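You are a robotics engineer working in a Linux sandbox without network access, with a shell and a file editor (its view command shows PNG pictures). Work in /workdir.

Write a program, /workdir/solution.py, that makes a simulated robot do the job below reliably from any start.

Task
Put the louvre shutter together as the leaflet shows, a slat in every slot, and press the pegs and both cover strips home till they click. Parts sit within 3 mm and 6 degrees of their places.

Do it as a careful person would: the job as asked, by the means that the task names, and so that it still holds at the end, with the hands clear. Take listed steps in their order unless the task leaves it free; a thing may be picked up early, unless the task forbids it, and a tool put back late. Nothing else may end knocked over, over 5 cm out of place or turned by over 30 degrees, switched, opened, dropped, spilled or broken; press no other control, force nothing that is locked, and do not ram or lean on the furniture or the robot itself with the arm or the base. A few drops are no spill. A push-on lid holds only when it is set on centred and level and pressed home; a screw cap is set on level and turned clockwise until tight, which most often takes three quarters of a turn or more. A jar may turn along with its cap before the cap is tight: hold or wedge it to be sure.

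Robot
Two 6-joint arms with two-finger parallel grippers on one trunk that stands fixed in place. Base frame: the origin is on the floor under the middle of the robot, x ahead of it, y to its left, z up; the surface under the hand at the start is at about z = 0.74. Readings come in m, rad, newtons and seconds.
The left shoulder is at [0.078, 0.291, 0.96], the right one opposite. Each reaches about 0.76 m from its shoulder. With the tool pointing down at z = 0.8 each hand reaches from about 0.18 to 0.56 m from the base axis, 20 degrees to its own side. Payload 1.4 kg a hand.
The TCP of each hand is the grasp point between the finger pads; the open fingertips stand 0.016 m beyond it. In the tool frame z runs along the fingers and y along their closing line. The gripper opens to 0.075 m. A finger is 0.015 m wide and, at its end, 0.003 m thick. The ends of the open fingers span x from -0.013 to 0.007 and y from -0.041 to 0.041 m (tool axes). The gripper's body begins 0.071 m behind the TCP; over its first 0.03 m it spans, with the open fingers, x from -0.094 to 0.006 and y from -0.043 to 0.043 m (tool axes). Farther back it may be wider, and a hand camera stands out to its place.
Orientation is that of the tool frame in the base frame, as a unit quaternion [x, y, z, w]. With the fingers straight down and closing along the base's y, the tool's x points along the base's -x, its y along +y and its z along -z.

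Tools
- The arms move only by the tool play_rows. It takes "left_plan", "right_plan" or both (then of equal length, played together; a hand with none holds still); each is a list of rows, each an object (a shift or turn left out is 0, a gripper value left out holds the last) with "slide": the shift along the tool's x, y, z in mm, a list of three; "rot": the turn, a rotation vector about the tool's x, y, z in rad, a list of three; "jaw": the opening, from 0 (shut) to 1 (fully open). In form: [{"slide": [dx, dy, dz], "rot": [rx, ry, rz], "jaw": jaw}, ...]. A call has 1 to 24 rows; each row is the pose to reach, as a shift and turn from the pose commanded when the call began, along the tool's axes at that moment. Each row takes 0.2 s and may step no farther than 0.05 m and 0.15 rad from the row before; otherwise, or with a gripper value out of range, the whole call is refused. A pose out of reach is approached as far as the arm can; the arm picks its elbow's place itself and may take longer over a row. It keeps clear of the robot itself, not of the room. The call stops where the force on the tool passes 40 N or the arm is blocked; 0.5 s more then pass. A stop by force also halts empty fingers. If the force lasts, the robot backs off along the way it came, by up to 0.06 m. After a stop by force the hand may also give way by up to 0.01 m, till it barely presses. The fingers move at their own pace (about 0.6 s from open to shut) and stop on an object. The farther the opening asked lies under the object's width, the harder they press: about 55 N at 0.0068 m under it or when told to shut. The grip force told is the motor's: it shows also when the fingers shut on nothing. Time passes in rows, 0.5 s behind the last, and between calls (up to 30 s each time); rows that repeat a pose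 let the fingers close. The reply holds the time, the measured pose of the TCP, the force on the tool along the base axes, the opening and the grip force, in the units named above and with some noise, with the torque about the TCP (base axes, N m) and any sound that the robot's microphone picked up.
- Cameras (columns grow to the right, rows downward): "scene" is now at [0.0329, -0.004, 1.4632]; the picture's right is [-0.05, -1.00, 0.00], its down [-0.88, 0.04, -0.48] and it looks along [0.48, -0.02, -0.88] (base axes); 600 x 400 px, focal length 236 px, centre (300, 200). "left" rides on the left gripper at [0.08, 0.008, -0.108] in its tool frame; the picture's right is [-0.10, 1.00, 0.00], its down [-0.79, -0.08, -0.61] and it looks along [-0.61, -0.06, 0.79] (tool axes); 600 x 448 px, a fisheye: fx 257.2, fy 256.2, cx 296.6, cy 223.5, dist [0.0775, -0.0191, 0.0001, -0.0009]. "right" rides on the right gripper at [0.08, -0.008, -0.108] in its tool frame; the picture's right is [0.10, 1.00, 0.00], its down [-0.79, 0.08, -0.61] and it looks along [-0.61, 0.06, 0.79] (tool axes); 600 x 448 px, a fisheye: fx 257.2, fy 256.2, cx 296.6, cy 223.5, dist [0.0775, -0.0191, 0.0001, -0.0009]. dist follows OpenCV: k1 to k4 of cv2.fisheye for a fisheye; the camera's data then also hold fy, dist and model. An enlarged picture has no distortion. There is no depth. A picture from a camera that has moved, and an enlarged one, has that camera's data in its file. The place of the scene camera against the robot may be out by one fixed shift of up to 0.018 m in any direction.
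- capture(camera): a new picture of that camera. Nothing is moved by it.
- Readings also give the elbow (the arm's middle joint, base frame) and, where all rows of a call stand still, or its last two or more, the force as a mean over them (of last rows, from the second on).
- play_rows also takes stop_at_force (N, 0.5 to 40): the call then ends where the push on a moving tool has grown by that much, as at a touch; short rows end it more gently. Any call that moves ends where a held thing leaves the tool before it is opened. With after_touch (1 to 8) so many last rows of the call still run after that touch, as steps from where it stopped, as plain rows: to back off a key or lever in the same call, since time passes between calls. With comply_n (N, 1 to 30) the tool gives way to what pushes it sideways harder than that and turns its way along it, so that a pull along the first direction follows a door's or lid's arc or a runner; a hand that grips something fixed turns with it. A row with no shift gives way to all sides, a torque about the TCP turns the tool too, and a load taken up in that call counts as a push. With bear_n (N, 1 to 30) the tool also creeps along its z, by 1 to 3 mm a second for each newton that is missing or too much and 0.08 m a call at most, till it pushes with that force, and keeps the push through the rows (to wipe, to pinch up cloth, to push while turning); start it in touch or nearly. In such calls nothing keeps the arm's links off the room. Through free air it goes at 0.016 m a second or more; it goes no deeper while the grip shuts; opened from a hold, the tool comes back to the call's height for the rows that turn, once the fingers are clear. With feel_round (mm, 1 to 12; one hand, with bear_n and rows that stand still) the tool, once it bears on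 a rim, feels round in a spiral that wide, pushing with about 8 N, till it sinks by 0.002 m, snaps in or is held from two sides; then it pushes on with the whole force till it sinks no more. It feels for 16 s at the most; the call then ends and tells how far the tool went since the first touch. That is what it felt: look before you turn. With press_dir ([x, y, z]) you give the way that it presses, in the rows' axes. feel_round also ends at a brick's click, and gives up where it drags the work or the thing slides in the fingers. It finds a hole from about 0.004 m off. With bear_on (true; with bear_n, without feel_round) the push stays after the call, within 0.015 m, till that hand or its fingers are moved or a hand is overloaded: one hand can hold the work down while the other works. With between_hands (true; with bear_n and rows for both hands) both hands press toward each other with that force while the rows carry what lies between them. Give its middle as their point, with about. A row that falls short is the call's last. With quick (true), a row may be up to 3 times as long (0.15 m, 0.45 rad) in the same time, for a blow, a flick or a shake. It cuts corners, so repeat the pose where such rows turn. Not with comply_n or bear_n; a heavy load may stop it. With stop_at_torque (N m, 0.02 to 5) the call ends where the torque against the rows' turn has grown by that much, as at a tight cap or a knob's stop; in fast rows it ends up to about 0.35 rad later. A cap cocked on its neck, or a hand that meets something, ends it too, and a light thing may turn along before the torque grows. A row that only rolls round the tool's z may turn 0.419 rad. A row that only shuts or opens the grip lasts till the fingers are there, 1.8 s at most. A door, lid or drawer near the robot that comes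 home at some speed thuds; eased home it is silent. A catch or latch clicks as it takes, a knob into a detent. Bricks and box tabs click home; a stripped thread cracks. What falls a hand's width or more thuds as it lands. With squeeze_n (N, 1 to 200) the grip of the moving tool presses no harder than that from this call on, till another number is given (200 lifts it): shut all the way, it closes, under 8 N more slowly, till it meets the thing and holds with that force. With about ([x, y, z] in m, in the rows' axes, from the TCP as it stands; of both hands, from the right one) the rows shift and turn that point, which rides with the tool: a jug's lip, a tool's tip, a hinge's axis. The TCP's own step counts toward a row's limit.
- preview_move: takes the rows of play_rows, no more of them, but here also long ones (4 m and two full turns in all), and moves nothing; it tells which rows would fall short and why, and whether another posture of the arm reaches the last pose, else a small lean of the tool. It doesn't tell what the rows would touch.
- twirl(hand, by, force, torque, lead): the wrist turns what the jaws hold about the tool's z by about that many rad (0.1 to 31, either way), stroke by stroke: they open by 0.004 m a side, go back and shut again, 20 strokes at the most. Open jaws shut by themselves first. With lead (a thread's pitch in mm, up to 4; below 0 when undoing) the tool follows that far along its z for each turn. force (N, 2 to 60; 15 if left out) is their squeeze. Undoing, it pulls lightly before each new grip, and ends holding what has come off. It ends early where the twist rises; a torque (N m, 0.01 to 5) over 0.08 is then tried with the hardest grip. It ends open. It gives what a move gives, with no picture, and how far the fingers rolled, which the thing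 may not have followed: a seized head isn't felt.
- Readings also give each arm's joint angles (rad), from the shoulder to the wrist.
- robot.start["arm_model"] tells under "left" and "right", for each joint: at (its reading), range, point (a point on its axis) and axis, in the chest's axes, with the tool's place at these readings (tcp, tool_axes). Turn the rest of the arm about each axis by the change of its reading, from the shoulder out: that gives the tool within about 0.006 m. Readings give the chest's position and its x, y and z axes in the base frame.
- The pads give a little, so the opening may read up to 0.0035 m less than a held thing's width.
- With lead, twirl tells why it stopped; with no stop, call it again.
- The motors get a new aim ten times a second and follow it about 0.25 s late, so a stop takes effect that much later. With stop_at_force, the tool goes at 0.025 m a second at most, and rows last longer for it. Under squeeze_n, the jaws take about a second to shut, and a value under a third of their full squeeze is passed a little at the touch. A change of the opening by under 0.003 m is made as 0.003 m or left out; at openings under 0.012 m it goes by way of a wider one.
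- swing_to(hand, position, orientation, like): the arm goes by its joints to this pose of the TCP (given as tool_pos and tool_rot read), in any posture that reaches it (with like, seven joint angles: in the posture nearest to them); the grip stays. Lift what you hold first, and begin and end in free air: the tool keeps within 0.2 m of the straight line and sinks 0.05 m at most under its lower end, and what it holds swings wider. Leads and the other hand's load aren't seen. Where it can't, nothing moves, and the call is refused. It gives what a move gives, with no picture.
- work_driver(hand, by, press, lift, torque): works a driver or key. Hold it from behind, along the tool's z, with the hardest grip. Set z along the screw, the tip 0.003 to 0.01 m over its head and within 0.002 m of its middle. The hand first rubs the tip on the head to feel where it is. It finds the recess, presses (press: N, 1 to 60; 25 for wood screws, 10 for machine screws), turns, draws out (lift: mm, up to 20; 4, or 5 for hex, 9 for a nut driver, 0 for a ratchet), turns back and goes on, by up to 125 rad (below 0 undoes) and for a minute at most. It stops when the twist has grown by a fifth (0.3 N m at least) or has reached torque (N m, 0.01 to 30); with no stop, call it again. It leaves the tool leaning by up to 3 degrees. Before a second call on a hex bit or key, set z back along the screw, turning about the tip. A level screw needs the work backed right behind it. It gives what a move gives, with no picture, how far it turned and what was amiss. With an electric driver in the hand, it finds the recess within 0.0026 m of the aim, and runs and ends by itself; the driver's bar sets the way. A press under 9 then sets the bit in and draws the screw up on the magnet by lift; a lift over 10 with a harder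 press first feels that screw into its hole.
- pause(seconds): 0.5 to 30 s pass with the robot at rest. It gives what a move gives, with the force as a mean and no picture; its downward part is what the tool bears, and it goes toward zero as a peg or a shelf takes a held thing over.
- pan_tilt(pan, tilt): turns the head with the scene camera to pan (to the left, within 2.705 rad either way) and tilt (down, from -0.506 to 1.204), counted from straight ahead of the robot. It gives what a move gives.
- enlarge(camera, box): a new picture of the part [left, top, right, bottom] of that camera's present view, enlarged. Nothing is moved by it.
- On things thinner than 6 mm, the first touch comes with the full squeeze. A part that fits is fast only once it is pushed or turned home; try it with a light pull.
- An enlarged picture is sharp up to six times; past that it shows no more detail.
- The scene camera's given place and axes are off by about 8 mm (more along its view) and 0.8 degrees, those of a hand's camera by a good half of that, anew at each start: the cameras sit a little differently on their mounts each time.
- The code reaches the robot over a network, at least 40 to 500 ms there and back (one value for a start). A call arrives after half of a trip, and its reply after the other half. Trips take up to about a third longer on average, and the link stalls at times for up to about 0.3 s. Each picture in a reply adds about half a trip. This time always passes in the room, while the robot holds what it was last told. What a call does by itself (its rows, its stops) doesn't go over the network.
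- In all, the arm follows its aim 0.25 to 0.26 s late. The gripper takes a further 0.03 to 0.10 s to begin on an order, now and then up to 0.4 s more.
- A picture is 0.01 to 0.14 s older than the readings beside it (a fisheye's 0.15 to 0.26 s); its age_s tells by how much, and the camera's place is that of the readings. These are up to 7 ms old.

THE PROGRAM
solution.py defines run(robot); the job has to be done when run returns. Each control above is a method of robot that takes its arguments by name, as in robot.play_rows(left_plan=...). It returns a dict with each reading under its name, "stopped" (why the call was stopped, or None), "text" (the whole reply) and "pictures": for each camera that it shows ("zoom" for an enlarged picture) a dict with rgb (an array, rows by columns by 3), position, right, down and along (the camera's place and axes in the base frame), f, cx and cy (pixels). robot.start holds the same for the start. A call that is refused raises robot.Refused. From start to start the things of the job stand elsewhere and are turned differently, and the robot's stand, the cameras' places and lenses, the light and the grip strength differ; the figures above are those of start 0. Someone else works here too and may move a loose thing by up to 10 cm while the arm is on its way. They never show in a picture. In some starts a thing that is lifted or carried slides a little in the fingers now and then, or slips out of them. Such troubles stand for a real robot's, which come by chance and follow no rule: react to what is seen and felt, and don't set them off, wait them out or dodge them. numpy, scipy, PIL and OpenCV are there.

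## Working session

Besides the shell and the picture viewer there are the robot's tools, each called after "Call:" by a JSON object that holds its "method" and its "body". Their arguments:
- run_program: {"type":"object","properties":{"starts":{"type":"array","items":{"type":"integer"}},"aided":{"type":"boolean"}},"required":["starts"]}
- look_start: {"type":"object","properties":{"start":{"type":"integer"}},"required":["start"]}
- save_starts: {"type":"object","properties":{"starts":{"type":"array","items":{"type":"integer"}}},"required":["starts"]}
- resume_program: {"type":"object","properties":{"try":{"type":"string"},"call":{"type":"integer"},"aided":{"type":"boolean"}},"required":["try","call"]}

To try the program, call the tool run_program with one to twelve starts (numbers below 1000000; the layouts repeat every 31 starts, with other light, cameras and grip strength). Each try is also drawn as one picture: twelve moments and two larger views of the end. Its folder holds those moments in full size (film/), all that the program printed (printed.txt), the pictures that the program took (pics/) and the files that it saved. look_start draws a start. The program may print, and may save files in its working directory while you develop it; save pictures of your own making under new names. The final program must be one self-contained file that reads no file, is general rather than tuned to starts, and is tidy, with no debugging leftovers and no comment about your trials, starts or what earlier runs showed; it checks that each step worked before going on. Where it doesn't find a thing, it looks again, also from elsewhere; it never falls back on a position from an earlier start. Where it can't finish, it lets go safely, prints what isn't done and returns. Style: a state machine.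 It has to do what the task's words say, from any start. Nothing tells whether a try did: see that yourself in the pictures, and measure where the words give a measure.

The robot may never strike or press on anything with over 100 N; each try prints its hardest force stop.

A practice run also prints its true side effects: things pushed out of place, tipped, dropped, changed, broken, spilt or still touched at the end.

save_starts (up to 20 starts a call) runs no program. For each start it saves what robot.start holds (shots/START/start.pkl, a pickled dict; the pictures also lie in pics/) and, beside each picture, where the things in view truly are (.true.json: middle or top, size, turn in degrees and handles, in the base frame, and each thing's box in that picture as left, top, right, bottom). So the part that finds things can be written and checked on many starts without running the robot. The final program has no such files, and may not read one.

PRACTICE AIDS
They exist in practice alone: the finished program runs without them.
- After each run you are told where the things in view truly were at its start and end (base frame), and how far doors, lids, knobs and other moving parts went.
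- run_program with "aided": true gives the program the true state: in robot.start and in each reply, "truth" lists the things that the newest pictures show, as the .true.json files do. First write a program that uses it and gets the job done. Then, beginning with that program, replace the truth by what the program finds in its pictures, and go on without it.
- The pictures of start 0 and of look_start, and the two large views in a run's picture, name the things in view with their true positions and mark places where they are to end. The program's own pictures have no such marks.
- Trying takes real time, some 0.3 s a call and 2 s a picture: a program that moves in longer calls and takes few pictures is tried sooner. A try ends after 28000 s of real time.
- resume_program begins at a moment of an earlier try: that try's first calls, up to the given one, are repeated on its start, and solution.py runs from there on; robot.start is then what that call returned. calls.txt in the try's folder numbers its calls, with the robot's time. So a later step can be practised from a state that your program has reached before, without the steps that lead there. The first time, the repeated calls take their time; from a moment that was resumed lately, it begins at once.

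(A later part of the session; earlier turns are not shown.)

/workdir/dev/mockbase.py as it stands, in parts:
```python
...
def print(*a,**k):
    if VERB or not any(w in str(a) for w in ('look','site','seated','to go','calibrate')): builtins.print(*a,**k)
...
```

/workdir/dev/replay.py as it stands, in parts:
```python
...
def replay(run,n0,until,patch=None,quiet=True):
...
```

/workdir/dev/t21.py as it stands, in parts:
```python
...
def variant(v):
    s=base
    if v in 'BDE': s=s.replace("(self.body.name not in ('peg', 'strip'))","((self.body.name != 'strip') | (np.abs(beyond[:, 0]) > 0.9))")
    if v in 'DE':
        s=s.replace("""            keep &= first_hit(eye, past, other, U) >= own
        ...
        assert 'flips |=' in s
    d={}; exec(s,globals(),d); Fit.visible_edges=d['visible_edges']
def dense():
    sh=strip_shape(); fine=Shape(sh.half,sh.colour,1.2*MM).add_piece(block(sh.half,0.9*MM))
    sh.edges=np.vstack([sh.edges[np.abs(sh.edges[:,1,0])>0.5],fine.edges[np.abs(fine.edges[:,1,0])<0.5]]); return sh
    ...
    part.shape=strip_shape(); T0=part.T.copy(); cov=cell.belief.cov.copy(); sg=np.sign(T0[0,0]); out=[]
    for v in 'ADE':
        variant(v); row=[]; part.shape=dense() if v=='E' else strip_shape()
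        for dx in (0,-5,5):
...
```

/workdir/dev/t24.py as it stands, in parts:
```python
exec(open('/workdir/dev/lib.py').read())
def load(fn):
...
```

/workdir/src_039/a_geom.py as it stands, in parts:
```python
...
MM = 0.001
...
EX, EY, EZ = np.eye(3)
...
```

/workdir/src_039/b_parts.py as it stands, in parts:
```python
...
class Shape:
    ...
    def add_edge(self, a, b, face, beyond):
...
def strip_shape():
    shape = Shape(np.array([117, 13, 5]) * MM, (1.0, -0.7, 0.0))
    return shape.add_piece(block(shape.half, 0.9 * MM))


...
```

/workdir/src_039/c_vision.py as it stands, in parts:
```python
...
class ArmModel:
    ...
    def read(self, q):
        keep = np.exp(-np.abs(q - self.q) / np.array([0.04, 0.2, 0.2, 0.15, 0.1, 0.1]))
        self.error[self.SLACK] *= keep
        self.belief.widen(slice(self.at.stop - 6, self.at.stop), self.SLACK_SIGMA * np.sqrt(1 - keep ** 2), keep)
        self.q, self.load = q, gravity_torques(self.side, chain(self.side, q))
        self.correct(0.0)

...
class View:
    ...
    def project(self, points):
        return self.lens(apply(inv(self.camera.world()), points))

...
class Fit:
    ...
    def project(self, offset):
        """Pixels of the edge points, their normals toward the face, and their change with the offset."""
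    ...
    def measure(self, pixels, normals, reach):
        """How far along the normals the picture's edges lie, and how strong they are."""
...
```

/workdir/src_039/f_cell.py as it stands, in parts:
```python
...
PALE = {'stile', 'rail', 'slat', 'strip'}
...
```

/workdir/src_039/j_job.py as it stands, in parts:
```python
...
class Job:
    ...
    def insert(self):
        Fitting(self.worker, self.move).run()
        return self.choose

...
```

View /tmp/a.png

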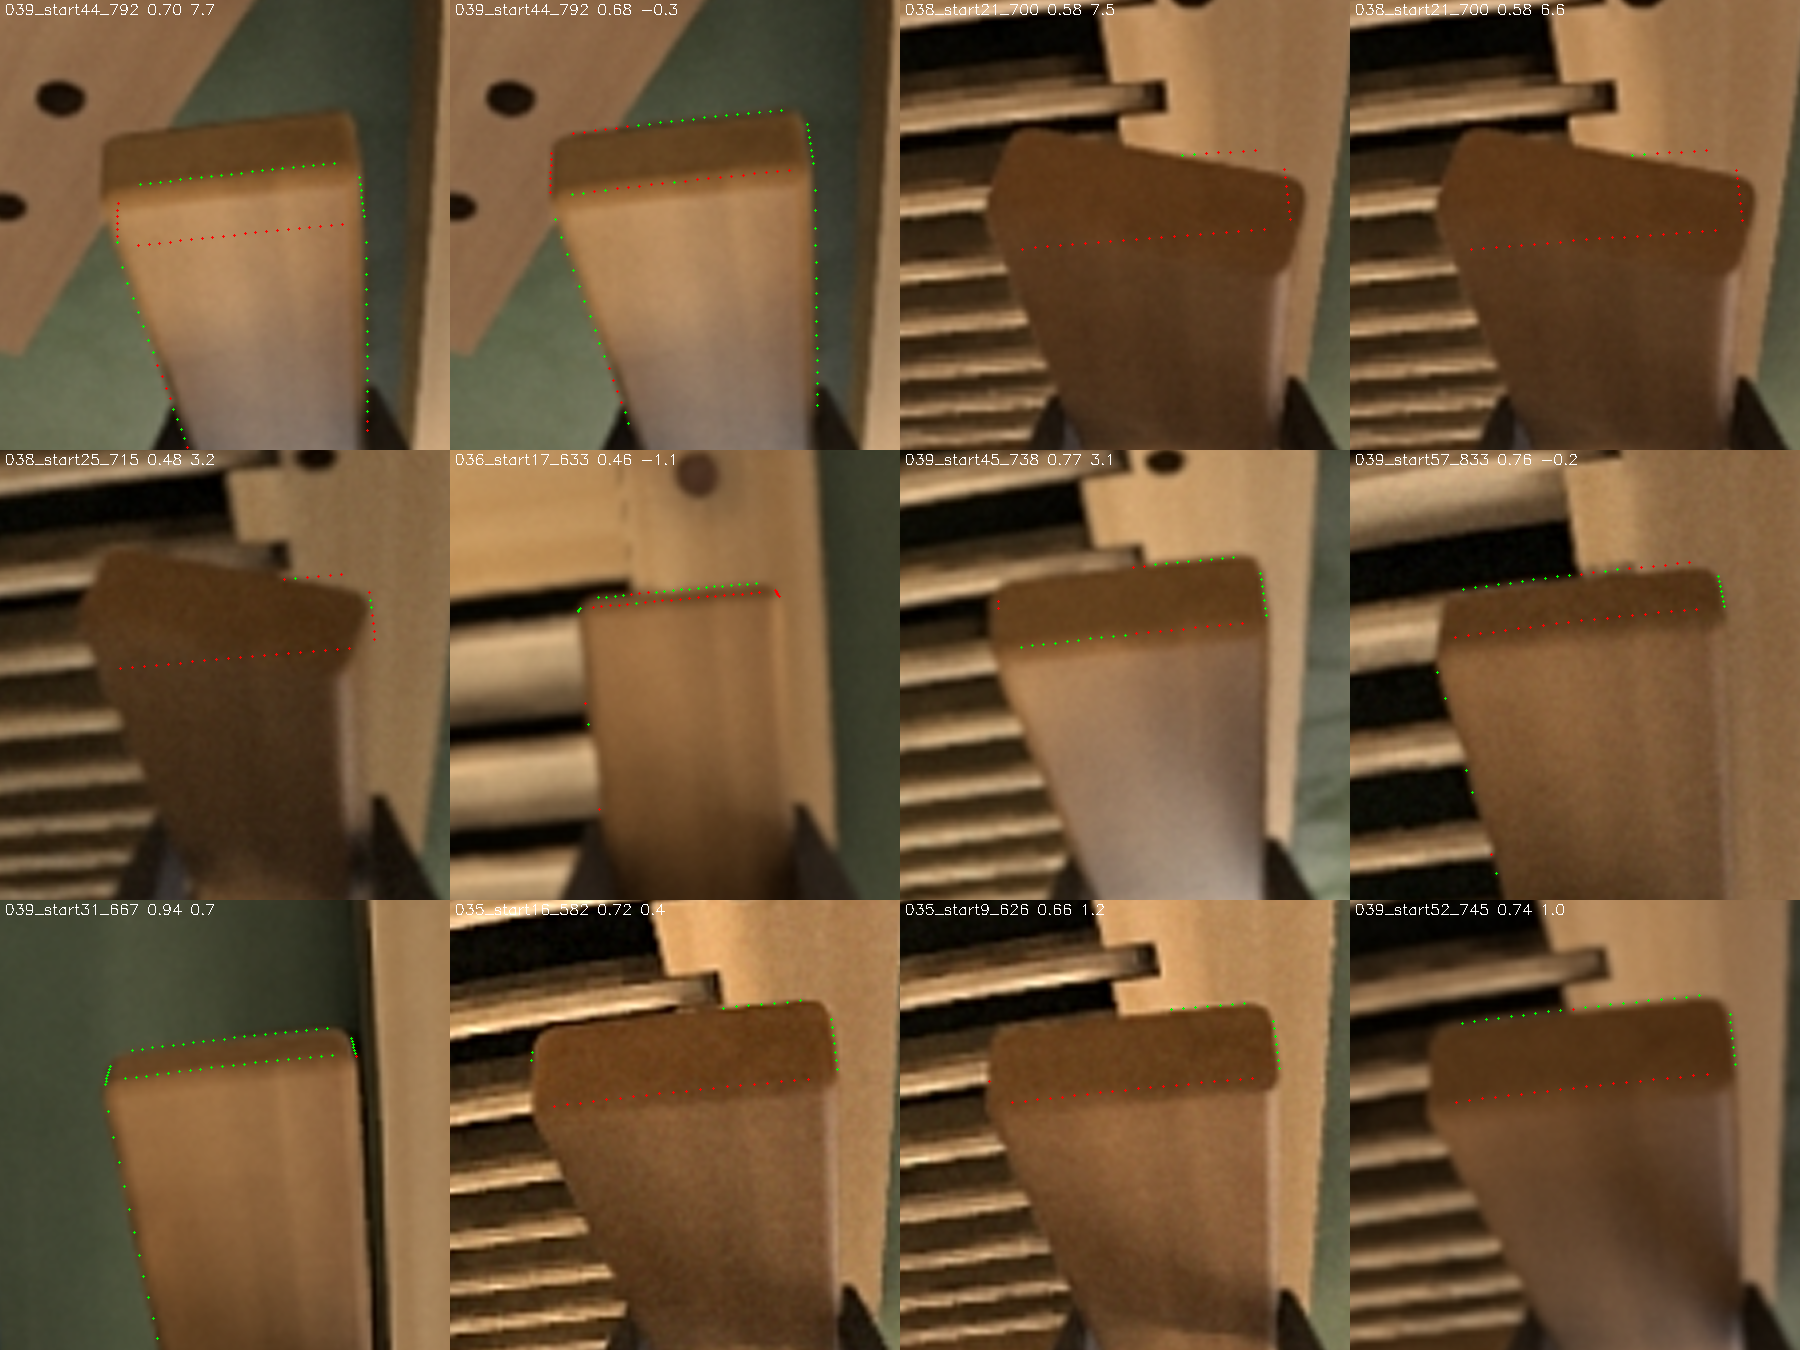

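```bash
cd /workdir; python3 - <<'EOF'
s=open('dev/t21.py').read()
s=s.replace("if v in 'DE':","if v in 'DEFG':")
s=s.replace("    d={}; exec(s","    if v=='G': s=s.replace(\"lit = ((face - beyond) @ up > 0.6) & (self.body.name not in ('peg', 'strip'))\",\"lit = (face - beyond) @ up > (0.6 if self.body.name!='strip' else 0.9)\")\n    d={}; exec(s")
s=s.replace("for v in 'ADE':\n        variant(v); row=[]; part.shape=dense() if v=='E' else strip_shape()","""for v in 'EFG':
        variant(v); row=[]; part.shape=dense(); PALE.add('peg holder')
        if v=='G':
            for s_ in (-1,1): part.shape.add_edge(np.array((s_*116.4,-12,4.7))*MM,np.array((s_*116.4,12,4.7))*MM,EZ,s_*EX)""")
open('dev/t21.py','w').write(s)
EOF
(python3 dev/t21.py 0 2 > /tmp/o0 & python3 dev/t21.py 1 2 > /tmp/o1; wait); sort /tmp/o0 /tmp/o1
```

```text
035_start12_646     -0.7,-0.8/0.92  -0.9  -0.7 |  -0.7,-0.6/0.95  -0.8  -0.6 |  -0.7,-0.6/0.91  -0.8  -0.6
035_start12_696     -0.9,-0.8/0.88  -1.4  -0.4 |  -1.0,-0.9/0.93  -3.7  -0.6 |  -1.1,-1.0/0.88  -1.5  -0.4
035_start13_616     -0.3,-0.5/0.92  -0.4  -0.2 |  -0.3,-0.4/0.94  -0.4  -0.3 |  -0.3,-0.3/0.90  -0.4  -0.3
035_start13_646      0.0,-0.0/0.82  -0.1   0.1 |   0.0, 0.0/0.92  -0.1   0.1 |   0.0, 0.1/0.87  -0.1   0.1
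035_start14_704     -0.4,-0.3/0.86  -0.7  -0.2 |  -0.3,-0.2/0.92  -0.5  -0.1 |  -0.3,-0.1/0.88  -0.5  -0.1
035_start14_737     -2.7,-0.6/0.76  -3.1  -1.9 |  -2.9,-0.7/0.83  -3.3  -2.1 |  -3.0,-0.6/0.80  -3.5  -2.1
035_start15_753      6.6,-0.7/0.66  -0.5  -0.2 |  -0.4,-0.2/0.76  -0.7  -0.2 |   0.3,-0.3/0.66   0.2  -0.2
035_start15_785     -0.6,-0.4/0.74  -1.3   0.1 |  -0.6,-0.4/0.84  -1.3   0.1 |  -0.6,-0.4/0.80  -1.3   0.1
035_start16_550     -0.5,-1.8/0.94  -0.6  -0.3 |  -0.5,-2.0/0.94  -0.6  -0.3 |  -0.5,-2.0/0.91  -0.6  -0.3
035_start16_582     -0.3,-0.9/0.69  -0.6   1.3 |  -0.3,-0.8/0.82  -0.8   1.1 |   0.2,-0.4/0.74  -0.4   1.3
035_start16_597     -0.5, 0.3/0.56  -1.5   1.1 |  -0.7, 0.3/0.66  -1.6   1.2 |  -0.6,-0.4/0.64  -1.2   1.3
035_start18_803     -0.6,-0.6/0.88  -0.7  -0.5 |  -0.5,-0.6/0.96  -0.6  -0.4 |  -0.5,-0.5/0.92  -0.6  -0.4
035_start18_839     -0.8,-0.6/0.86  -4.3  -0.5 |  -0.7,-0.5/0.96  -4.3  -0.4 |  -0.7,-0.5/0.91  -4.3   1.4
035_start3_605      -0.4,-2.1/0.94  -0.4   0.2 |  -0.4,-2.6/0.95  -0.5   0.3 |  -0.4,-2.6/0.90  -0.5  -0.4
035_start3_640      -0.5,-1.3/0.79  -0.6  -0.5 |  -0.3,-1.9/0.90  -4.5  -0.3 |  -0.3,-2.0/0.86  -0.5  -0.4
035_start3_651      -0.5, 0.1/0.82  -0.5  -0.6 |  -0.4,-0.7/0.96  -0.5  -0.3 |  -0.5, 0.9/0.93  -0.5  -0.5
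035_start9_593       0.3, 0.1/0.87   0.2   0.4 |   0.4, 0.2/0.90   0.3   0.5 |   0.4, 0.3/0.86   0.3   0.5
035_start9_626      -0.1,-1.8/0.65  -1.1   0.9 |  -0.0,-1.8/0.75  -1.4   1.1 |   0.5,-1.5/0.73  -0.8   1.7
036_start0_597      -0.1,-0.0/0.92  -0.5  -0.0 |  -0.4,-1.4/0.92  -4.1  -0.0 |  -0.4,-1.3/0.89  -0.5  -0.0
036_start0_625       3.5,-1.0/0.85   3.2   3.6 |   3.5,-1.2/0.82  -4.9   3.6 |   3.5,-1.6/0.74   3.1   3.6
036_start10_878     -0.1,-2.2/0.94  -0.3   0.0 |  -0.1,-2.3/0.94  -0.3   0.0 |  -0.1,-2.3/0.89  -0.3   0.0
036_start10_888     -0.6,-1.9/0.96  -0.7  -0.5 |  -0.6,-2.0/0.97  -0.7  -0.5 |  -0.6,-2.0/0.92  -0.8  -0.5
036_start17_603      0.7, 1.3/0.65   0.7   0.7 |   0.6,-0.2/0.80   0.6   0.7 |   0.6,-0.4/0.73   0.6   0.7
036_start17_633      1.1,-1.7/0.46   0.6   3.3 |   1.1,-1.1/0.69   1.0   3.3 |   1.1,-1.6/0.70   1.1   3.2
036_start4_554       0.2,-0.0/0.88  -0.4   0.3 |   0.2,-0.0/0.88   0.2   0.3 |   0.2, 0.1/0.84  -0.5   0.3
036_start4_584      -1.7,-0.6/0.90  -1.7   0.3 |  -0.5,-0.5/0.93  -2.0   0.4 |  -0.5,-0.4/0.94  -2.1   0.3
036_start6_648       2.5,-1.2/0.95   2.5   2.6 |   2.5,-1.2/0.95  -0.7   2.6 |   2.6,-1.1/0.90   2.5   3.0
036_start6_685       0.1, 0.1/0.89  -0.2   0.2 |   0.0,-0.1/0.93  -0.2   0.2 |   0.0,-0.1/0.89  -0.2   0.2
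038_start20_915     -0.4,-0.7/0.94  -0.5  -0.3 |  -0.4,-0.6/0.95  -0.5  -0.3 |  -0.4,-0.5/0.90  -0.5  -0.3
038_start20_946     -1.2,-0.7/0.83  -1.6  -0.9 |  -1.2,-0.7/0.95  -1.6  -0.9 |  -1.3,-0.7/0.90  -1.6  -0.9
038_start20_960     -0.0,-0.4/0.85  -0.9  -0.0 |  -0.0,-0.4/0.98  -0.9   0.2 |  -0.0,-0.4/0.92  -0.9   0.1
038_start21_628      3.3, 0.9/0.87   2.7   3.3 |   3.3, 1.0/0.88   3.3   3.3 |   3.3, 1.0/0.85   2.7   3.3
038_start21_643      0.0,-0.2/0.88   0.0   0.1 |  -0.0,-0.9/0.91  -0.1   0.1 |   0.1,-0.2/0.86  -0.0   0.1
038_start21_700     -7.5,-1.3/0.58  -7.9   7.0 |  -7.4,-1.3/0.67  -8.6  -6.9 |  -7.4,-1.3/0.62  -8.0  -6.9
038_start25_662     -0.2,-0.3/0.89  -0.2  -0.1 |  -0.1,-0.3/0.91  -0.2  -0.1 |  -0.1,-0.3/0.88  -0.2  -0.1
038_start25_715     -3.2,-2.1/0.48  -4.5   3.0 |  -3.2,-2.1/0.56  -4.5   3.2 |  -3.2,-2.1/0.49  -4.3   2.9
038_start25_801     -0.0, 0.0/0.00  -2.7   5.0 |  -0.0, 0.0/0.00  -2.7   5.0 |  -0.0, 0.0/0.00  -3.8   5.0
038_start25_814     -0.2, 4.2/0.81  -2.3   4.8 |  -0.2, 4.2/0.81  -2.3   4.8 |  -0.2, 4.2/0.81  -2.3   4.8
038_start25_914     -0.7,-1.4/0.89  -0.4  -0.1 |  -0.7,-1.4/0.89  -0.4  -0.1 |  -0.2,-0.7/0.87  -0.3   0.0
038_start28_783      1.4, 0.7/0.72   0.7   1.6 |   0.8, 0.8/0.80  -4.5   0.9 |   0.8, 0.8/0.77  -4.5   0.9
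038_start28_798      5.1, 0.2/0.76  -0.5   5.3 |  -0.4,-0.5/0.82  -0.5  -0.2 |  -0.3,-0.4/0.79  -0.5  -0.2
038_start29_683      2.4,-3.5/0.92   2.3   2.5 |   2.4,-3.3/0.94   2.3   2.5 |   2.4,-3.1/0.90   2.3   2.5
038_start29_718     -0.2,-1.1/0.83  -0.2  -0.2 |  -0.2, 0.4/0.92  -0.2  -0.1 |  -0.2, 0.4/0.90  -0.3  -0.1
038_start30_741      0.7,-0.0/0.79   0.3   0.9 |   0.1, 0.1/0.82  -0.0   2.3 |   0.1, 0.1/0.79   1.9   0.2
038_start30_769     -0.1,-0.7/0.66  -0.2  -0.0 |   0.0,-0.1/0.66  -0.1   0.1 |   0.0,-0.1/0.65  -0.1   0.1
039_start31_667     -0.7,-1.2/0.94  -0.7  -0.7 |  -0.7,-1.2/0.93  -0.6  -0.6 |  -0.6,-1.1/0.86  -0.6  -0.7
039_start31_700     -0.5,-0.8/0.90  -0.7  -0.5 |  -0.5,-0.8/0.94  -0.7  -0.4 |  -0.5,-0.8/0.90  -0.7  -0.4
039_start31_711     -0.6, 0.2/0.83  -0.7  -0.5 |  -0.6, 0.2/0.87  -0.7  -0.5 |  -0.6, 0.3/0.84  -0.7  -0.5
039_start38_651     -0.3,-2.0/0.93  -0.4   0.2 |  -0.3,-2.1/0.95  -0.4   0.2 |  -0.3,-2.1/0.91  -0.4  -0.2
039_start38_679     -0.6,-0.7/0.80  -1.5  -0.4 |  -0.6,-0.7/0.93  -1.3  -0.4 |  -0.5,-0.6/0.90  -1.5  -0.4
039_start44_792     -0.3,-0.3/0.73  -8.1   0.9 |  -0.2,-0.3/0.79  -8.1  -0.1 |  -0.3,-0.2/0.77  -8.1  -0.1
039_start44_805      7.3,-0.4/0.71  -0.6   7.5 |  -0.2, 0.8/0.71  -0.6   7.2 |   6.9, 1.0/0.69  -0.6   7.2
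039_start44_893      7.8,-0.3/0.69  -0.9   8.5 |  -0.6,-0.7/0.76  -0.9   8.0 |   0.2, 0.6/0.69  -0.7   8.0
039_start44_910      7.8, 0.9/0.61   0.4   8.6 |   0.9, 1.4/0.66   0.4   8.5 |   0.9, 1.6/0.62   0.3   8.5
039_start45_707      0.2, 0.0/0.89   0.1   0.4 |   0.3, 0.1/0.95   0.1   0.4 |   0.3, 0.2/0.91   0.2   0.5
039_start45_738     -3.1,-0.6/0.77  -3.5  -2.8 |  -2.8,-0.3/0.81  -3.2  -2.3 |  -2.8,-0.3/0.76  -3.2  -2.4
039_start45_752     -2.1,-0.4/0.82  -2.5  -1.7 |  -2.5,-0.6/0.87  -3.1  -1.6 |  -2.5,-0.6/0.83  -3.3  -1.7
039_start50_560     -0.7,-0.3/0.93  -0.7  -0.6 |  -0.7,-0.1/0.93  -0.7  -0.6 |  -0.7, 0.2/0.88  -0.8  -0.6
039_start50_593     -0.5,-0.5/0.89  -0.6  -0.5 |  -0.5,-0.6/0.92  -0.6  -0.5 |  -0.6,-0.6/0.89  -0.7  -0.6
039_start52_709     -0.5,-0.6/0.92  -0.5  -0.4 |  -0.4,-0.4/0.93  -0.5  -0.3 |  -0.4,-0.4/0.89  -0.5  -0.4
039_start52_745     -1.0,-1.0/0.74  -0.8  -0.7 |  -1.0,-1.0/0.84  -0.9  -0.6 |  -1.0,-1.0/0.80  -0.9  -0.6
039_start53_581      0.1,-0.1/0.92  -0.1   0.2 |   0.0, 0.1/0.94  -0.1   0.1 |   0.0, 0.1/0.90  -0.0   0.1
039_start53_613     -0.4,-0.1/0.86  -0.7  -0.3 |  -0.4,-0.2/0.87  -0.6  -0.2 |  -0.4,-0.1/0.84  -0.7  -0.3
039_start53_626     -0.0, 0.1/0.81  -0.6  -0.0 |  -0.1,-0.0/0.86  -0.6  -0.1 |  -0.2,-0.0/0.83  -0.9  -0.1
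039_start53_723      6.0, 0.5/0.34  -9.5   5.4 |   0.0, 0.1/0.55  -5.0   5.1 |   0.2, 0.1/0.41  -6.8   5.1
039_start53_734     -8.6,-0.1/0.34  -9.1   4.7 |   0.0,-0.9/0.41  -5.0   4.8 |  -7.9,-0.2/0.23  -8.4   7.8
039_start53_842      1.8, 0.3/0.83   1.6   1.8 |   1.8, 0.6/0.78   1.7   2.0 |   1.9, 1.2/0.81   1.9   2.0
039_start53_857      1.1,-0.5/0.74   1.0   3.6 |   1.2, 2.0/0.84   1.3   1.3 |   1.2, 1.9/0.87   1.2   3.7
039_start54_739      4.1,-0.2/0.86   4.0   4.2 |   4.2, 0.0/0.90   4.2   4.2 |   4.2, 0.1/0.87  -0.6   4.3
039_start54_773     -0.3,-0.3/0.82  -1.0  -0.2 |  -0.4, 0.1/0.82  -0.6  -0.4 |  -0.5, 0.1/0.79  -0.7  -0.4
039_start54_788      0.2,-0.4/0.74  -1.8   0.2 |  -0.3,-0.0/0.75  -0.6  -0.4 |  -0.3,-0.0/0.72  -0.5   0.3
039_start57_802      0.1, 0.1/0.94  -0.3   0.2 |  -0.2,-1.7/0.96  -0.3   0.2 |   0.1, 0.1/0.91  -0.3   0.2
039_start57_833      0.2,-0.5/0.76  -1.3   0.2 |   0.2,-0.5/0.89  -2.1   0.2 |   0.2,-0.4/0.86  -2.1   0.2
039_start58_665     -0.2,-0.2/0.86  -0.3  -0.1 |  -0.2,-0.1/0.91  -0.3  -0.1 |  -0.1,-0.0/0.87  -0.2  -0.1
039_start58_695     -0.4,-0.2/0.82  -0.8   0.3 |  -0.6,-0.3/0.93  -3.0   0.2 |  -0.4,-0.2/0.88  -3.0   0.2
039_start59_610      0.1,-0.4/0.87  -0.2   0.3 |  -0.0, 0.0/0.96  -0.1   0.1 |  -0.0, 0.1/0.90  -0.1   0.1
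039_start59_640     -0.2,-0.6/0.92  -0.3  -0.2 |  -0.2,-0.1/0.93  -0.2  -0.2 |  -0.2,-0.0/0.86  -0.2  -0.2
```

```bash
cd /workdir; cat > /tmp/w.py <<'EOF'
import re,glob
for f in sorted(glob.glob('/workdir/runs/03[5-9]_*/out.txt')):
    for l in open(f):
        if ' look ' not in l and 'REVIEW' not in l: continue
        for m in re.finditer(r'wider([\d.]+)>([\d.]+) (stile|rail|slat|peg|strip):([\d.]+)/(\d+)/([\d.]+)',l):
            a,b=float(m[1]),float(m[2])
            if b>max(a+.15,.7) and abs(float(m[4])-b)<0.011 and ('stile' in l or 'rail' in l) and len(re.findall(r'\w+:\d',l))>1 and not l.split('look held')[-1].startswith(' wider') or (b>max(a+.15,.7) and m[3] in('stile','rail') and len(re.findall(r'\w+:\d',l))>1):
                print(f.split('/')[3],l.strip()[:200]); break
EOF
python3 /tmp/w.py
```

```text
035_start15 496 l look SCENE wider0.56>0.73 slat:0.73/8/2.2 stile:0.91/162/1.2 stile:0.96/53/0.2 rail:0.97/115/0.1 rail:0.00/0/0.0
035_start15 516 l look SCENE wider0.46>0.77 slat:0.77/10/4.9 stile:0.93/164/0.5 stile:0.92/50/0.2 rail:0.94/114/0.1 rail:0.00/0/0.0
035_start15 664 l look slat:0.75/89/0.0 wider0.53>0.83 stile:0.83/215/2.4 stile:0.81/183/1.6 rail:0.91/81/0.9 rail:0.93/111/0.1
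035_start15 785 l look held strip:0.80/112/0.7 stile:0.85/136/6.7 wider0.51>0.72 stile:0.72/93/3.8 rail:0.92/37/0.2 rail:0.93/79/1.2
035_start15 796 l look stile:0.94/148/1.1 wider0.45>0.72 stile:0.72/67/3.1 rail:0.93/38/1.8 rail:0.89/79/1.0 strip:0.74/21/1.9
035_start16 119 l look wider0.32>0.92 stile:0.92/383/3.4 rail:1.00/9/0.0 rail:0.88/133/1.0
035_start16 588 l look strip:0.95/60/0.1 stile:0.97/60/0.4 wider0.55>0.71 stile:0.71/52/2.1 rail:0.94/33/1.1 rail:0.99/15/0.9
035_start18 839 l look held strip:0.92/116/1.0 stile:0.93/133/3.5 wider0.20>0.76 stile:0.76/16/7.5 rail:0.61/36/4.0 rail:0.88/43/0.7
035_start18 841 l look strip:0.85/57/0.7 wider0.32>0.95 stile:0.95/84/5.5 wider0.25>0.55 stile:0.25/55/0.6 rail:0.92/77/0.3 rail:0.92/31/0.7
035_start9 642 r look stile:0.83/267/1.3 wider0.59>0.81 stile:0.81/54/2.5 rail:0.98/110/0.3 rail:0.97/34/0.2 strip:0.00/0/0.0
035_start9 649 r look stile:0.84/265/3.1 wider0.54>0.77 stile:0.77/59/2.6 rail:0.98/108/0.7 rail:0.99/25/0.0 strip:0.00/0/0.0
036_start10 319 l look held slat:0.84/57/2.2 stile:0.94/289/1.6 stile:0.85/157/0.5 rail:0.78/45/0.1 wider0.59>0.80 rail:0.80/56/1.8
036_start12 95 r look rail:0.59/115/0.1 wider0.04>0.91 stile:0.91/168/8.4
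036_start12 97 r look rail:0.62/119/0.0 wider0.04>0.91 stile:0.91/165/7.8
036_start12 99 r look rail:0.64/126/0.1 wider0.06>0.91 stile:0.91/165/7.7
036_start17 646 r look stile:0.88/268/1.0 wider0.57>0.77 stile:0.77/56/1.9 rail:0.97/109/0.1 rail:0.98/51/0.4 strip:0.00/0/0.0
036_start17 653 r look stile:0.89/268/1.8 wider0.50>0.76 stile:0.76/60/2.5 rail:0.97/108/0.6 rail:0.99/41/0.2 strip:0.00/0/0.0
036_start4 602 r look stile:0.89/265/1.3 wider0.54>0.77 stile:0.77/59/2.1 rail:0.00/0/0.0 rail:0.97/111/0.5 strip:0.00/0/0.0
036_start6 705 r look stile:0.76/202/0.7 wider0.31>0.72 stile:0.72/40/2.4 rail:0.00/0/0.0 rail:0.92/71/0.8 strip:0.00/0/0.0
038_start20 948 l look strip:0.98/46/0.4 stile:0.96/76/0.2 wider0.41>0.80 stile:0.80/54/16.2 rail:0.69/55/2.5 rail:0.87/40/0.6
038_start20 985 l look strip:0.95/56/1.0 stile:0.97/80/0.4 wider0.31>0.84 stile:0.84/53/17.2 rail:0.69/50/2.0 rail:0.83/45/1.1
038_start20 987 l look strip:0.99/59/0.2 wider0.17>0.92 stile:0.92/56/17.3 wider0.57>0.62 stile:0.57/59/0.8 rail:0.69/62/0.2 rail:0.89/28/0.8
038_start20 989 l look strip:0.98/55/0.1 stile:0.98/79/0.5 wider0.54>0.85 stile:0.85/52/15.9 rail:0.70/54/1.5 rail:0.84/44/1.8
038_start20 991 l look strip:0.96/53/0.1 wider0.22>0.91 stile:0.91/77/18.1 stile:0.63/58/0.8 rail:0.66/73/0.2 rail:0.85/27/0.8
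038_start20 997 l look stile:0.98/134/0.4 wider0.51>0.79 stile:0.79/52/14.9 rail:0.74/67/1.3 rail:0.83/40/1.9 strip:0.39/17/4.2
038_start20 1001 r look wider0.00>0.71 stile:0.71/98/18.0 stile:0.68/173/2.1 rail:0.02/12/0.1 rail:0.97/33/0.9 strip:0.00/0/0.0
038_start21 708 l look strip:0.86/60/2.1 stile:0.95/78/0.4 wider0.56>0.82 stile:0.82/53/15.4 rail:0.96/36/1.9 rail:0.75/45/1.8
038_start21 717 l look wider0.15>0.71 stile:0.71/130/16.8 wider0.59>0.69 stile:0.59/56/0.6 rail:0.90/54/0.2 rail:0.80/40/0.6 strip:0.50/13/1.8
038_start22 110 r look held rail:0.86/133/1.0 wider0.01>0.13 stile:0.01/116/1.9 wider0.01>0.88 rail:0.86/133/0.0 stile:0.91/91/0.1
038_start22 138 l look wider0.01>0.78 stile:0.01/266/4.8 wider0.48>0.81 rail:0.81/92/14.9 wider0.25>0.87 stile:0.93/381/0.6 rail:0.90/150/0.7
038_start22 144 r look wider0.18>0.83 stile:0.83/420/21.9 rail:0.30/86/8.2
038_start22 164 r look rail:0.31/58/5.4 wider0.27>0.82 stile:0.82/348/17.4
038_start22 181 r look rail:0.49/59/6.2 wider0.26>0.89 stile:0.89/368/13.7
038_start22 198 r look rail:0.51/59/4.8 wider0.26>0.90 stile:0.90/377/11.5
038_start22 223 r look stile:0.70/434/2.4 wider0.04>0.74 rail:0.74/125/5.8
038_start22 301 r look wider0.25>0.88 stile:0.88/408/11.6 rail:0.87/78/0.3 rail:0.06/30/0.6 wider0.90>0.90
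038_start25 717 l look strip:0.70/42/0.6 stile:0.93/73/1.8 wider0.53>0.81 stile:0.81/46/13.5 rail:0.84/21/1.6 rail:0.70/33/2.9
038_start25 721 l look strip:0.67/41/0.6 wider0.17>0.58 stile:0.17/74/0.4 stile:0.81/50/0.5 rail:0.93/29/0.4 rail:0.72/27/0.6 wider0.56>0.70 strip:0.70/46/0.4 stile:0.91/105/0.5 wider0.54>0.75 stile:0.75/40/12.9 
038_start25 723 l look strip:0.81/51/0.2 wider0.19>0.60 stile:0.19/71/0.2 stile:0.84/50/0.8 rail:0.86/29/0.2 rail:0.75/27/1.1 wider0.56>0.73 strip:0.80/53/0.2 stile:0.95/92/0.2 wider0.49>0.75 stile:0.75/43/12.6 r
038_start25 732 l look stile:0.62/132/12.2 wider0.39>0.70 stile:0.70/52/12.6 wider0.12>0.72 rail:0.72/56/6.1 rail:0.90/31/1.5 strip:0.69/24/3.1
038_start25 811 r look strip:0.00/0/0.0 stile:0.76/54/7.5 stile:0.66/164/4.6 wider0.11>0.92 rail:0.92/117/6.0 rail:0.00/0/0.0
038_start25 818 r look strip:0.00/0/0.0 wider0.19>0.80 stile:0.80/55/10.3 stile:0.63/151/1.1 wider0.00>0.94 rail:0.94/116/9.0 rail:0.00/0/0.0
038_start25 820 r look strip:0.00/0/0.0 wider0.38>0.75 stile:0.75/53/9.7 stile:0.65/154/0.4 wider0.00>0.96 rail:0.96/116/8.6 rail:0.00/0/0.0
038_start25 822 r look strip:0.00/0/0.0 wider0.37>0.76 stile:0.76/55/8.9 stile:0.66/154/0.2 wider0.00>0.95 rail:0.95/116/8.2 rail:0.00/0/0.0
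038_start25 828 r look strip:0.00/0/0.0 stile:0.80/50/8.6 wider0.48>0.73 stile:0.73/170/2.4 rail:0.95/116/2.4 rail:0.00/0/0.0
038_start25 842 r look strip:0.00/0/0.0 stile:0.75/53/7.7 stile:0.67/161/4.6 wider0.10>0.92 rail:0.92/118/6.0 rail:0.00/0/0.0
038_start25 845 r look held wider0.66>0.71 strip:0.66/41/10.0 wider0.53>0.53 stile:0.53/55/1.9 stile:0.71/159/1.2 wider0.27>0.93 rail:0.93/117/4.7 rail:0.00/0/0.0
038_start25 856 r look strip:0.00/0/0.0 stile:0.71/51/12.0 stile:0.71/143/0.3 wider0.09>0.93 rail:0.93/117/10.3 rail:0.00/0/0.0
038_start25 860 r look SCENE wider0.47>0.95 strip:0.95/17/38.3 stile:0.85/149/1.4 stile:0.00/0/0.0 rail:0.97/34/0.0 rail:0.99/60/0.0
038_start25 914 r look held strip:0.87/90/1.3 stile:0.88/121/2.9 wider0.59>0.78 stile:0.78/162/3.2 rail:0.85/37/1.9 rail:0.95/36/0.5
038_start27 930 r look slat:0.74/103/0.2 stile:0.68/105/1.0 wider0.36>0.53 stile:0.36/46/0.2 wider0.41>0.73 rail:0.73/53/1.3 rail:0.00/0/0.0
038_start28 647 l look slat:0.81/82/0.4 stile:0.88/171/3.7 stile:0.91/230/3.5 wider0.58>0.96 rail:0.96/117/1.2 rail:0.97/81/0.3
038_start30 778 l look stile:0.93/232/2.1 wider0.56>0.78 stile:0.78/57/2.0 rail:0.99/9/0.1 rail:0.98/110/0.4 strip:0.00/0/0.0
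039_start38 681 l look strip:0.96/49/0.1 stile:0.91/58/0.8 wider0.55>0.75 stile:0.75/52/13.8 rail:0.84/24/1.2 rail:0.98/46/0.4
039_start38 693 l look stile:0.97/120/0.5 wider0.52>0.71 stile:0.71/49/11.2 rail:0.91/19/1.4 rail:0.92/64/1.6 strip:0.49/16/1.1
039_start38 696 r look wider0.10>0.67 stile:0.10/126/5.1 wider0.29>0.68 stile:0.29/140/9.5 rail:0.96/80/0.3 rail:0.00/0/0.0 strip:0.00/0/0.0 wider0.62>0.78 stile:0.86/118/0.4 stile:0.69/139/0.1 rail:0.99/80/0.0 r
039_start44 128 l look wider0.17>0.85 stile:0.85/411/4.6 rail:0.98/90/0.6 rail:0.91/134/1.2
039_start45 740 l look strip:0.96/55/1.2 stile:0.94/65/0.7 wider0.15>0.83 stile:0.83/53/16.9 rail:0.86/39/3.8 rail:0.91/21/1.0
039_start45 742 l look strip:0.97/58/0.3 wider0.24>0.93 stile:0.24/89/0.7 stile:0.83/53/1.1 rail:0.78/36/1.5 rail:0.89/32/0.1 wider0.56>0.59
039_start45 754 l look strip:0.59/110/0.4 stile:0.80/108/0.9 wider0.16>0.81 stile:0.81/53/16.8 rail:0.85/37/3.9 rail:0.79/29/0.9
039_start45 756 l look strip:0.90/55/0.1 wider0.25>0.91 stile:0.25/88/0.5 stile:0.79/55/1.5 rail:0.81/37/0.5 rail:0.92/31/0.2 wider0.59>0.55
039_start45 758 l look strip:0.94/49/0.2 wider0.24>0.92 stile:0.24/87/0.5 stile:0.79/54/0.3 rail:0.80/36/0.3 rail:0.89/33/0.3 wider0.59>0.57
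039_start45 760 l look strip:0.96/53/0.4 wider0.16>0.92 stile:0.16/75/0.6 stile:0.74/55/0.7 rail:0.80/39/0.4 rail:0.97/27/0.0 wider0.56>0.54
039_start50 617 r look stile:0.60/194/2.2 wider0.37>0.71 stile:0.71/42/2.3 rail:0.00/0/0.0 rail:0.98/72/0.5 strip:0.00/0/0.0
039_start52 734 r look stile:0.98/56/0.9 stile:0.87/237/0.4 wider0.60>0.98 rail:0.98/24/0.5 rail:0.97/16/0.1 strip:0.98/11/0.0
039_start53 594 r look stile:0.98/56/0.3 stile:0.89/249/0.3 rail:0.95/45/0.4 wider0.44>0.99 rail:0.44/43/0.1 strip:0.95/17/0.5
039_start53 615 l look strip:0.95/51/0.1 stile:0.96/71/0.3 wider0.21>0.73 stile:0.73/60/14.4 rail:0.84/31/3.1 rail:0.96/57/0.9
039_start53 626 l look held strip:0.93/96/0.6 wider0.12>0.80 stile:0.80/68/18.1 wider0.40>0.45 stile:0.40/93/0.9 rail:0.95/25/0.8 rail:0.97/62/0.6
039_start53 628 l look strip:0.97/47/0.4 stile:0.96/80/0.8 wider0.47>0.78 stile:0.78/59/14.3 rail:0.82/29/2.9 rail:0.96/65/1.6
039_start53 640 l look held strip:0.95/96/0.2 wider0.11>0.89 stile:0.89/63/17.0 wider0.38>0.47 stile:0.38/92/0.8 rail:0.95/27/0.4 rail:0.97/60/0.5
039_start53 643 l look strip:0.98/46/0.6 stile:0.97/68/0.7 wider0.46>0.72 stile:0.72/61/13.3 rail:0.84/31/2.9 rail:0.96/63/2.3
039_start53 662 l look strip:0.62/97/0.2 stile:0.91/116/0.6 wider0.25>0.71 stile:0.71/61/14.8 rail:0.84/29/3.5 rail:0.95/74/1.3
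039_start53 664 l look strip:0.92/42/0.4 wider0.24>0.82 stile:0.82/50/15.1 wider0.50>0.67 stile:0.50/71/0.5 rail:0.93/19/0.5 rail:0.96/85/0.4
039_start53 666 l look strip:0.90/44/0.1 stile:0.93/94/0.7 wider0.46>0.71 stile:0.71/61/13.3 rail:0.84/31/3.0 rail:0.95/70/2.1
039_start53 679 r look wider0.00>0.93 stile:0.93/58/15.5 stile:0.83/128/1.7 rail:0.99/39/0.5 rail:0.96/22/0.3 strip:0.00/0/0.0
039_start53 744 r look strip:0.00/0/0.0 stile:0.97/54/0.5 wider0.53>0.71 stile:0.71/30/9.6 rail:0.94/60/3.5 rail:0.00/0/0.0
039_start54 681 l look held wider0.68>0.68 slat:0.68/120/1.0 wider0.54>0.79 stile:0.79/200/16.0 stile:0.91/186/1.6 rail:0.96/122/0.2 rail:0.99/81/0.2
039_start55 111 l look wider0.26>0.89 stile:0.89/412/4.6 rail:0.96/57/0.5 rail:0.90/126/0.9
039_start57 156 r look stile:0.78/242/0.0 wider0.56>0.63 stile:0.56/253/1.4 wider0.46>0.49 rail:0.46/73/0.4 wider0.48>0.83 rail:0.83/31/1.8
```

```bash
cd /workdir; ls runs/039_start45 runs/039_start53 runs/039_start38 | grep -E "state_[67]" | tr '\n' ' '; cat > dev/ov2.py <<'EOF'
"""ov2.py run:n0:n ... -> whole pictures with all first fits"""
import sys; sys.path.insert(0,'/workdir/dev')
from replay import *
import numpy as np,cv2
tiles=[]
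for arg in sys.argv[1:]:
    run,n0,n1=arg.split(':'); n0,n1=int(n0),int(n1); got=[]
    def patch(G,j):
        C=G['Cell']; old=C.see
        def see(self,view,body,least=None,widely=True):
            if G['NCALL'][0]==n1 and len(got)<5:
                fit=self.fit(view,body)
                if len(fit.edges):
                    px,nn,J=fit.project(fit.offset); w,s=fit.measure(px,nn,3); got.append((view,body.name,px,(s>0)&(abs(w)<1),fit.score))
                return old(self,view,body,least,False)
            return old(self,view,body,least,widely)
        C.see=see
    replay(run,n0,n1,patch)
    sc=2.4; im=cv2.resize(np.uint8(got[0][0].rgb),None,fx=sc,fy=sc,interpolation=cv2.INTER_CUBIC)
    for g in got:
        for u,ok in zip(g[2],g[3]): cv2.circle(im,tuple(np.round((u+.5)*sc-.5).astype(int).tolist()),1,(0,255,0) if ok else (255,0,0),-1)
    im=im[:800,50:950].copy(); cv2.putText(im,arg+' '+' '.join(f'{g[1]} {g[4]:.2f}' for g in got),(4,14),0,.5,(255,255,255)); tiles.append(im)
cv2.imwrite('/tmp/a.png',np.hstack(tiles)[...,::-1])
EOF
python3 dev/ov2.py 039_start45:$(ls runs/039_start45 | grep -oE "state_7[0-3][0-9]" | cut -d_ -f2 | sort -n | tail -1):740 039_start53:$(ls runs/039_start53 | grep -oE "state_(5[0-9][0-9]|60[0-9])" | cut -d_ -f2 | sort -n | tail -1):615
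```

```text
state_639.pkl state_641.pkl state_668.pkl state_69.pkl state_607.pkl state_628.pkl state_661.pkl state_695.pkl state_697.pkl state_727.pkl state_796.pkl state_601.pkl state_67.pkl state_700.pkl state_712.pkl 
```

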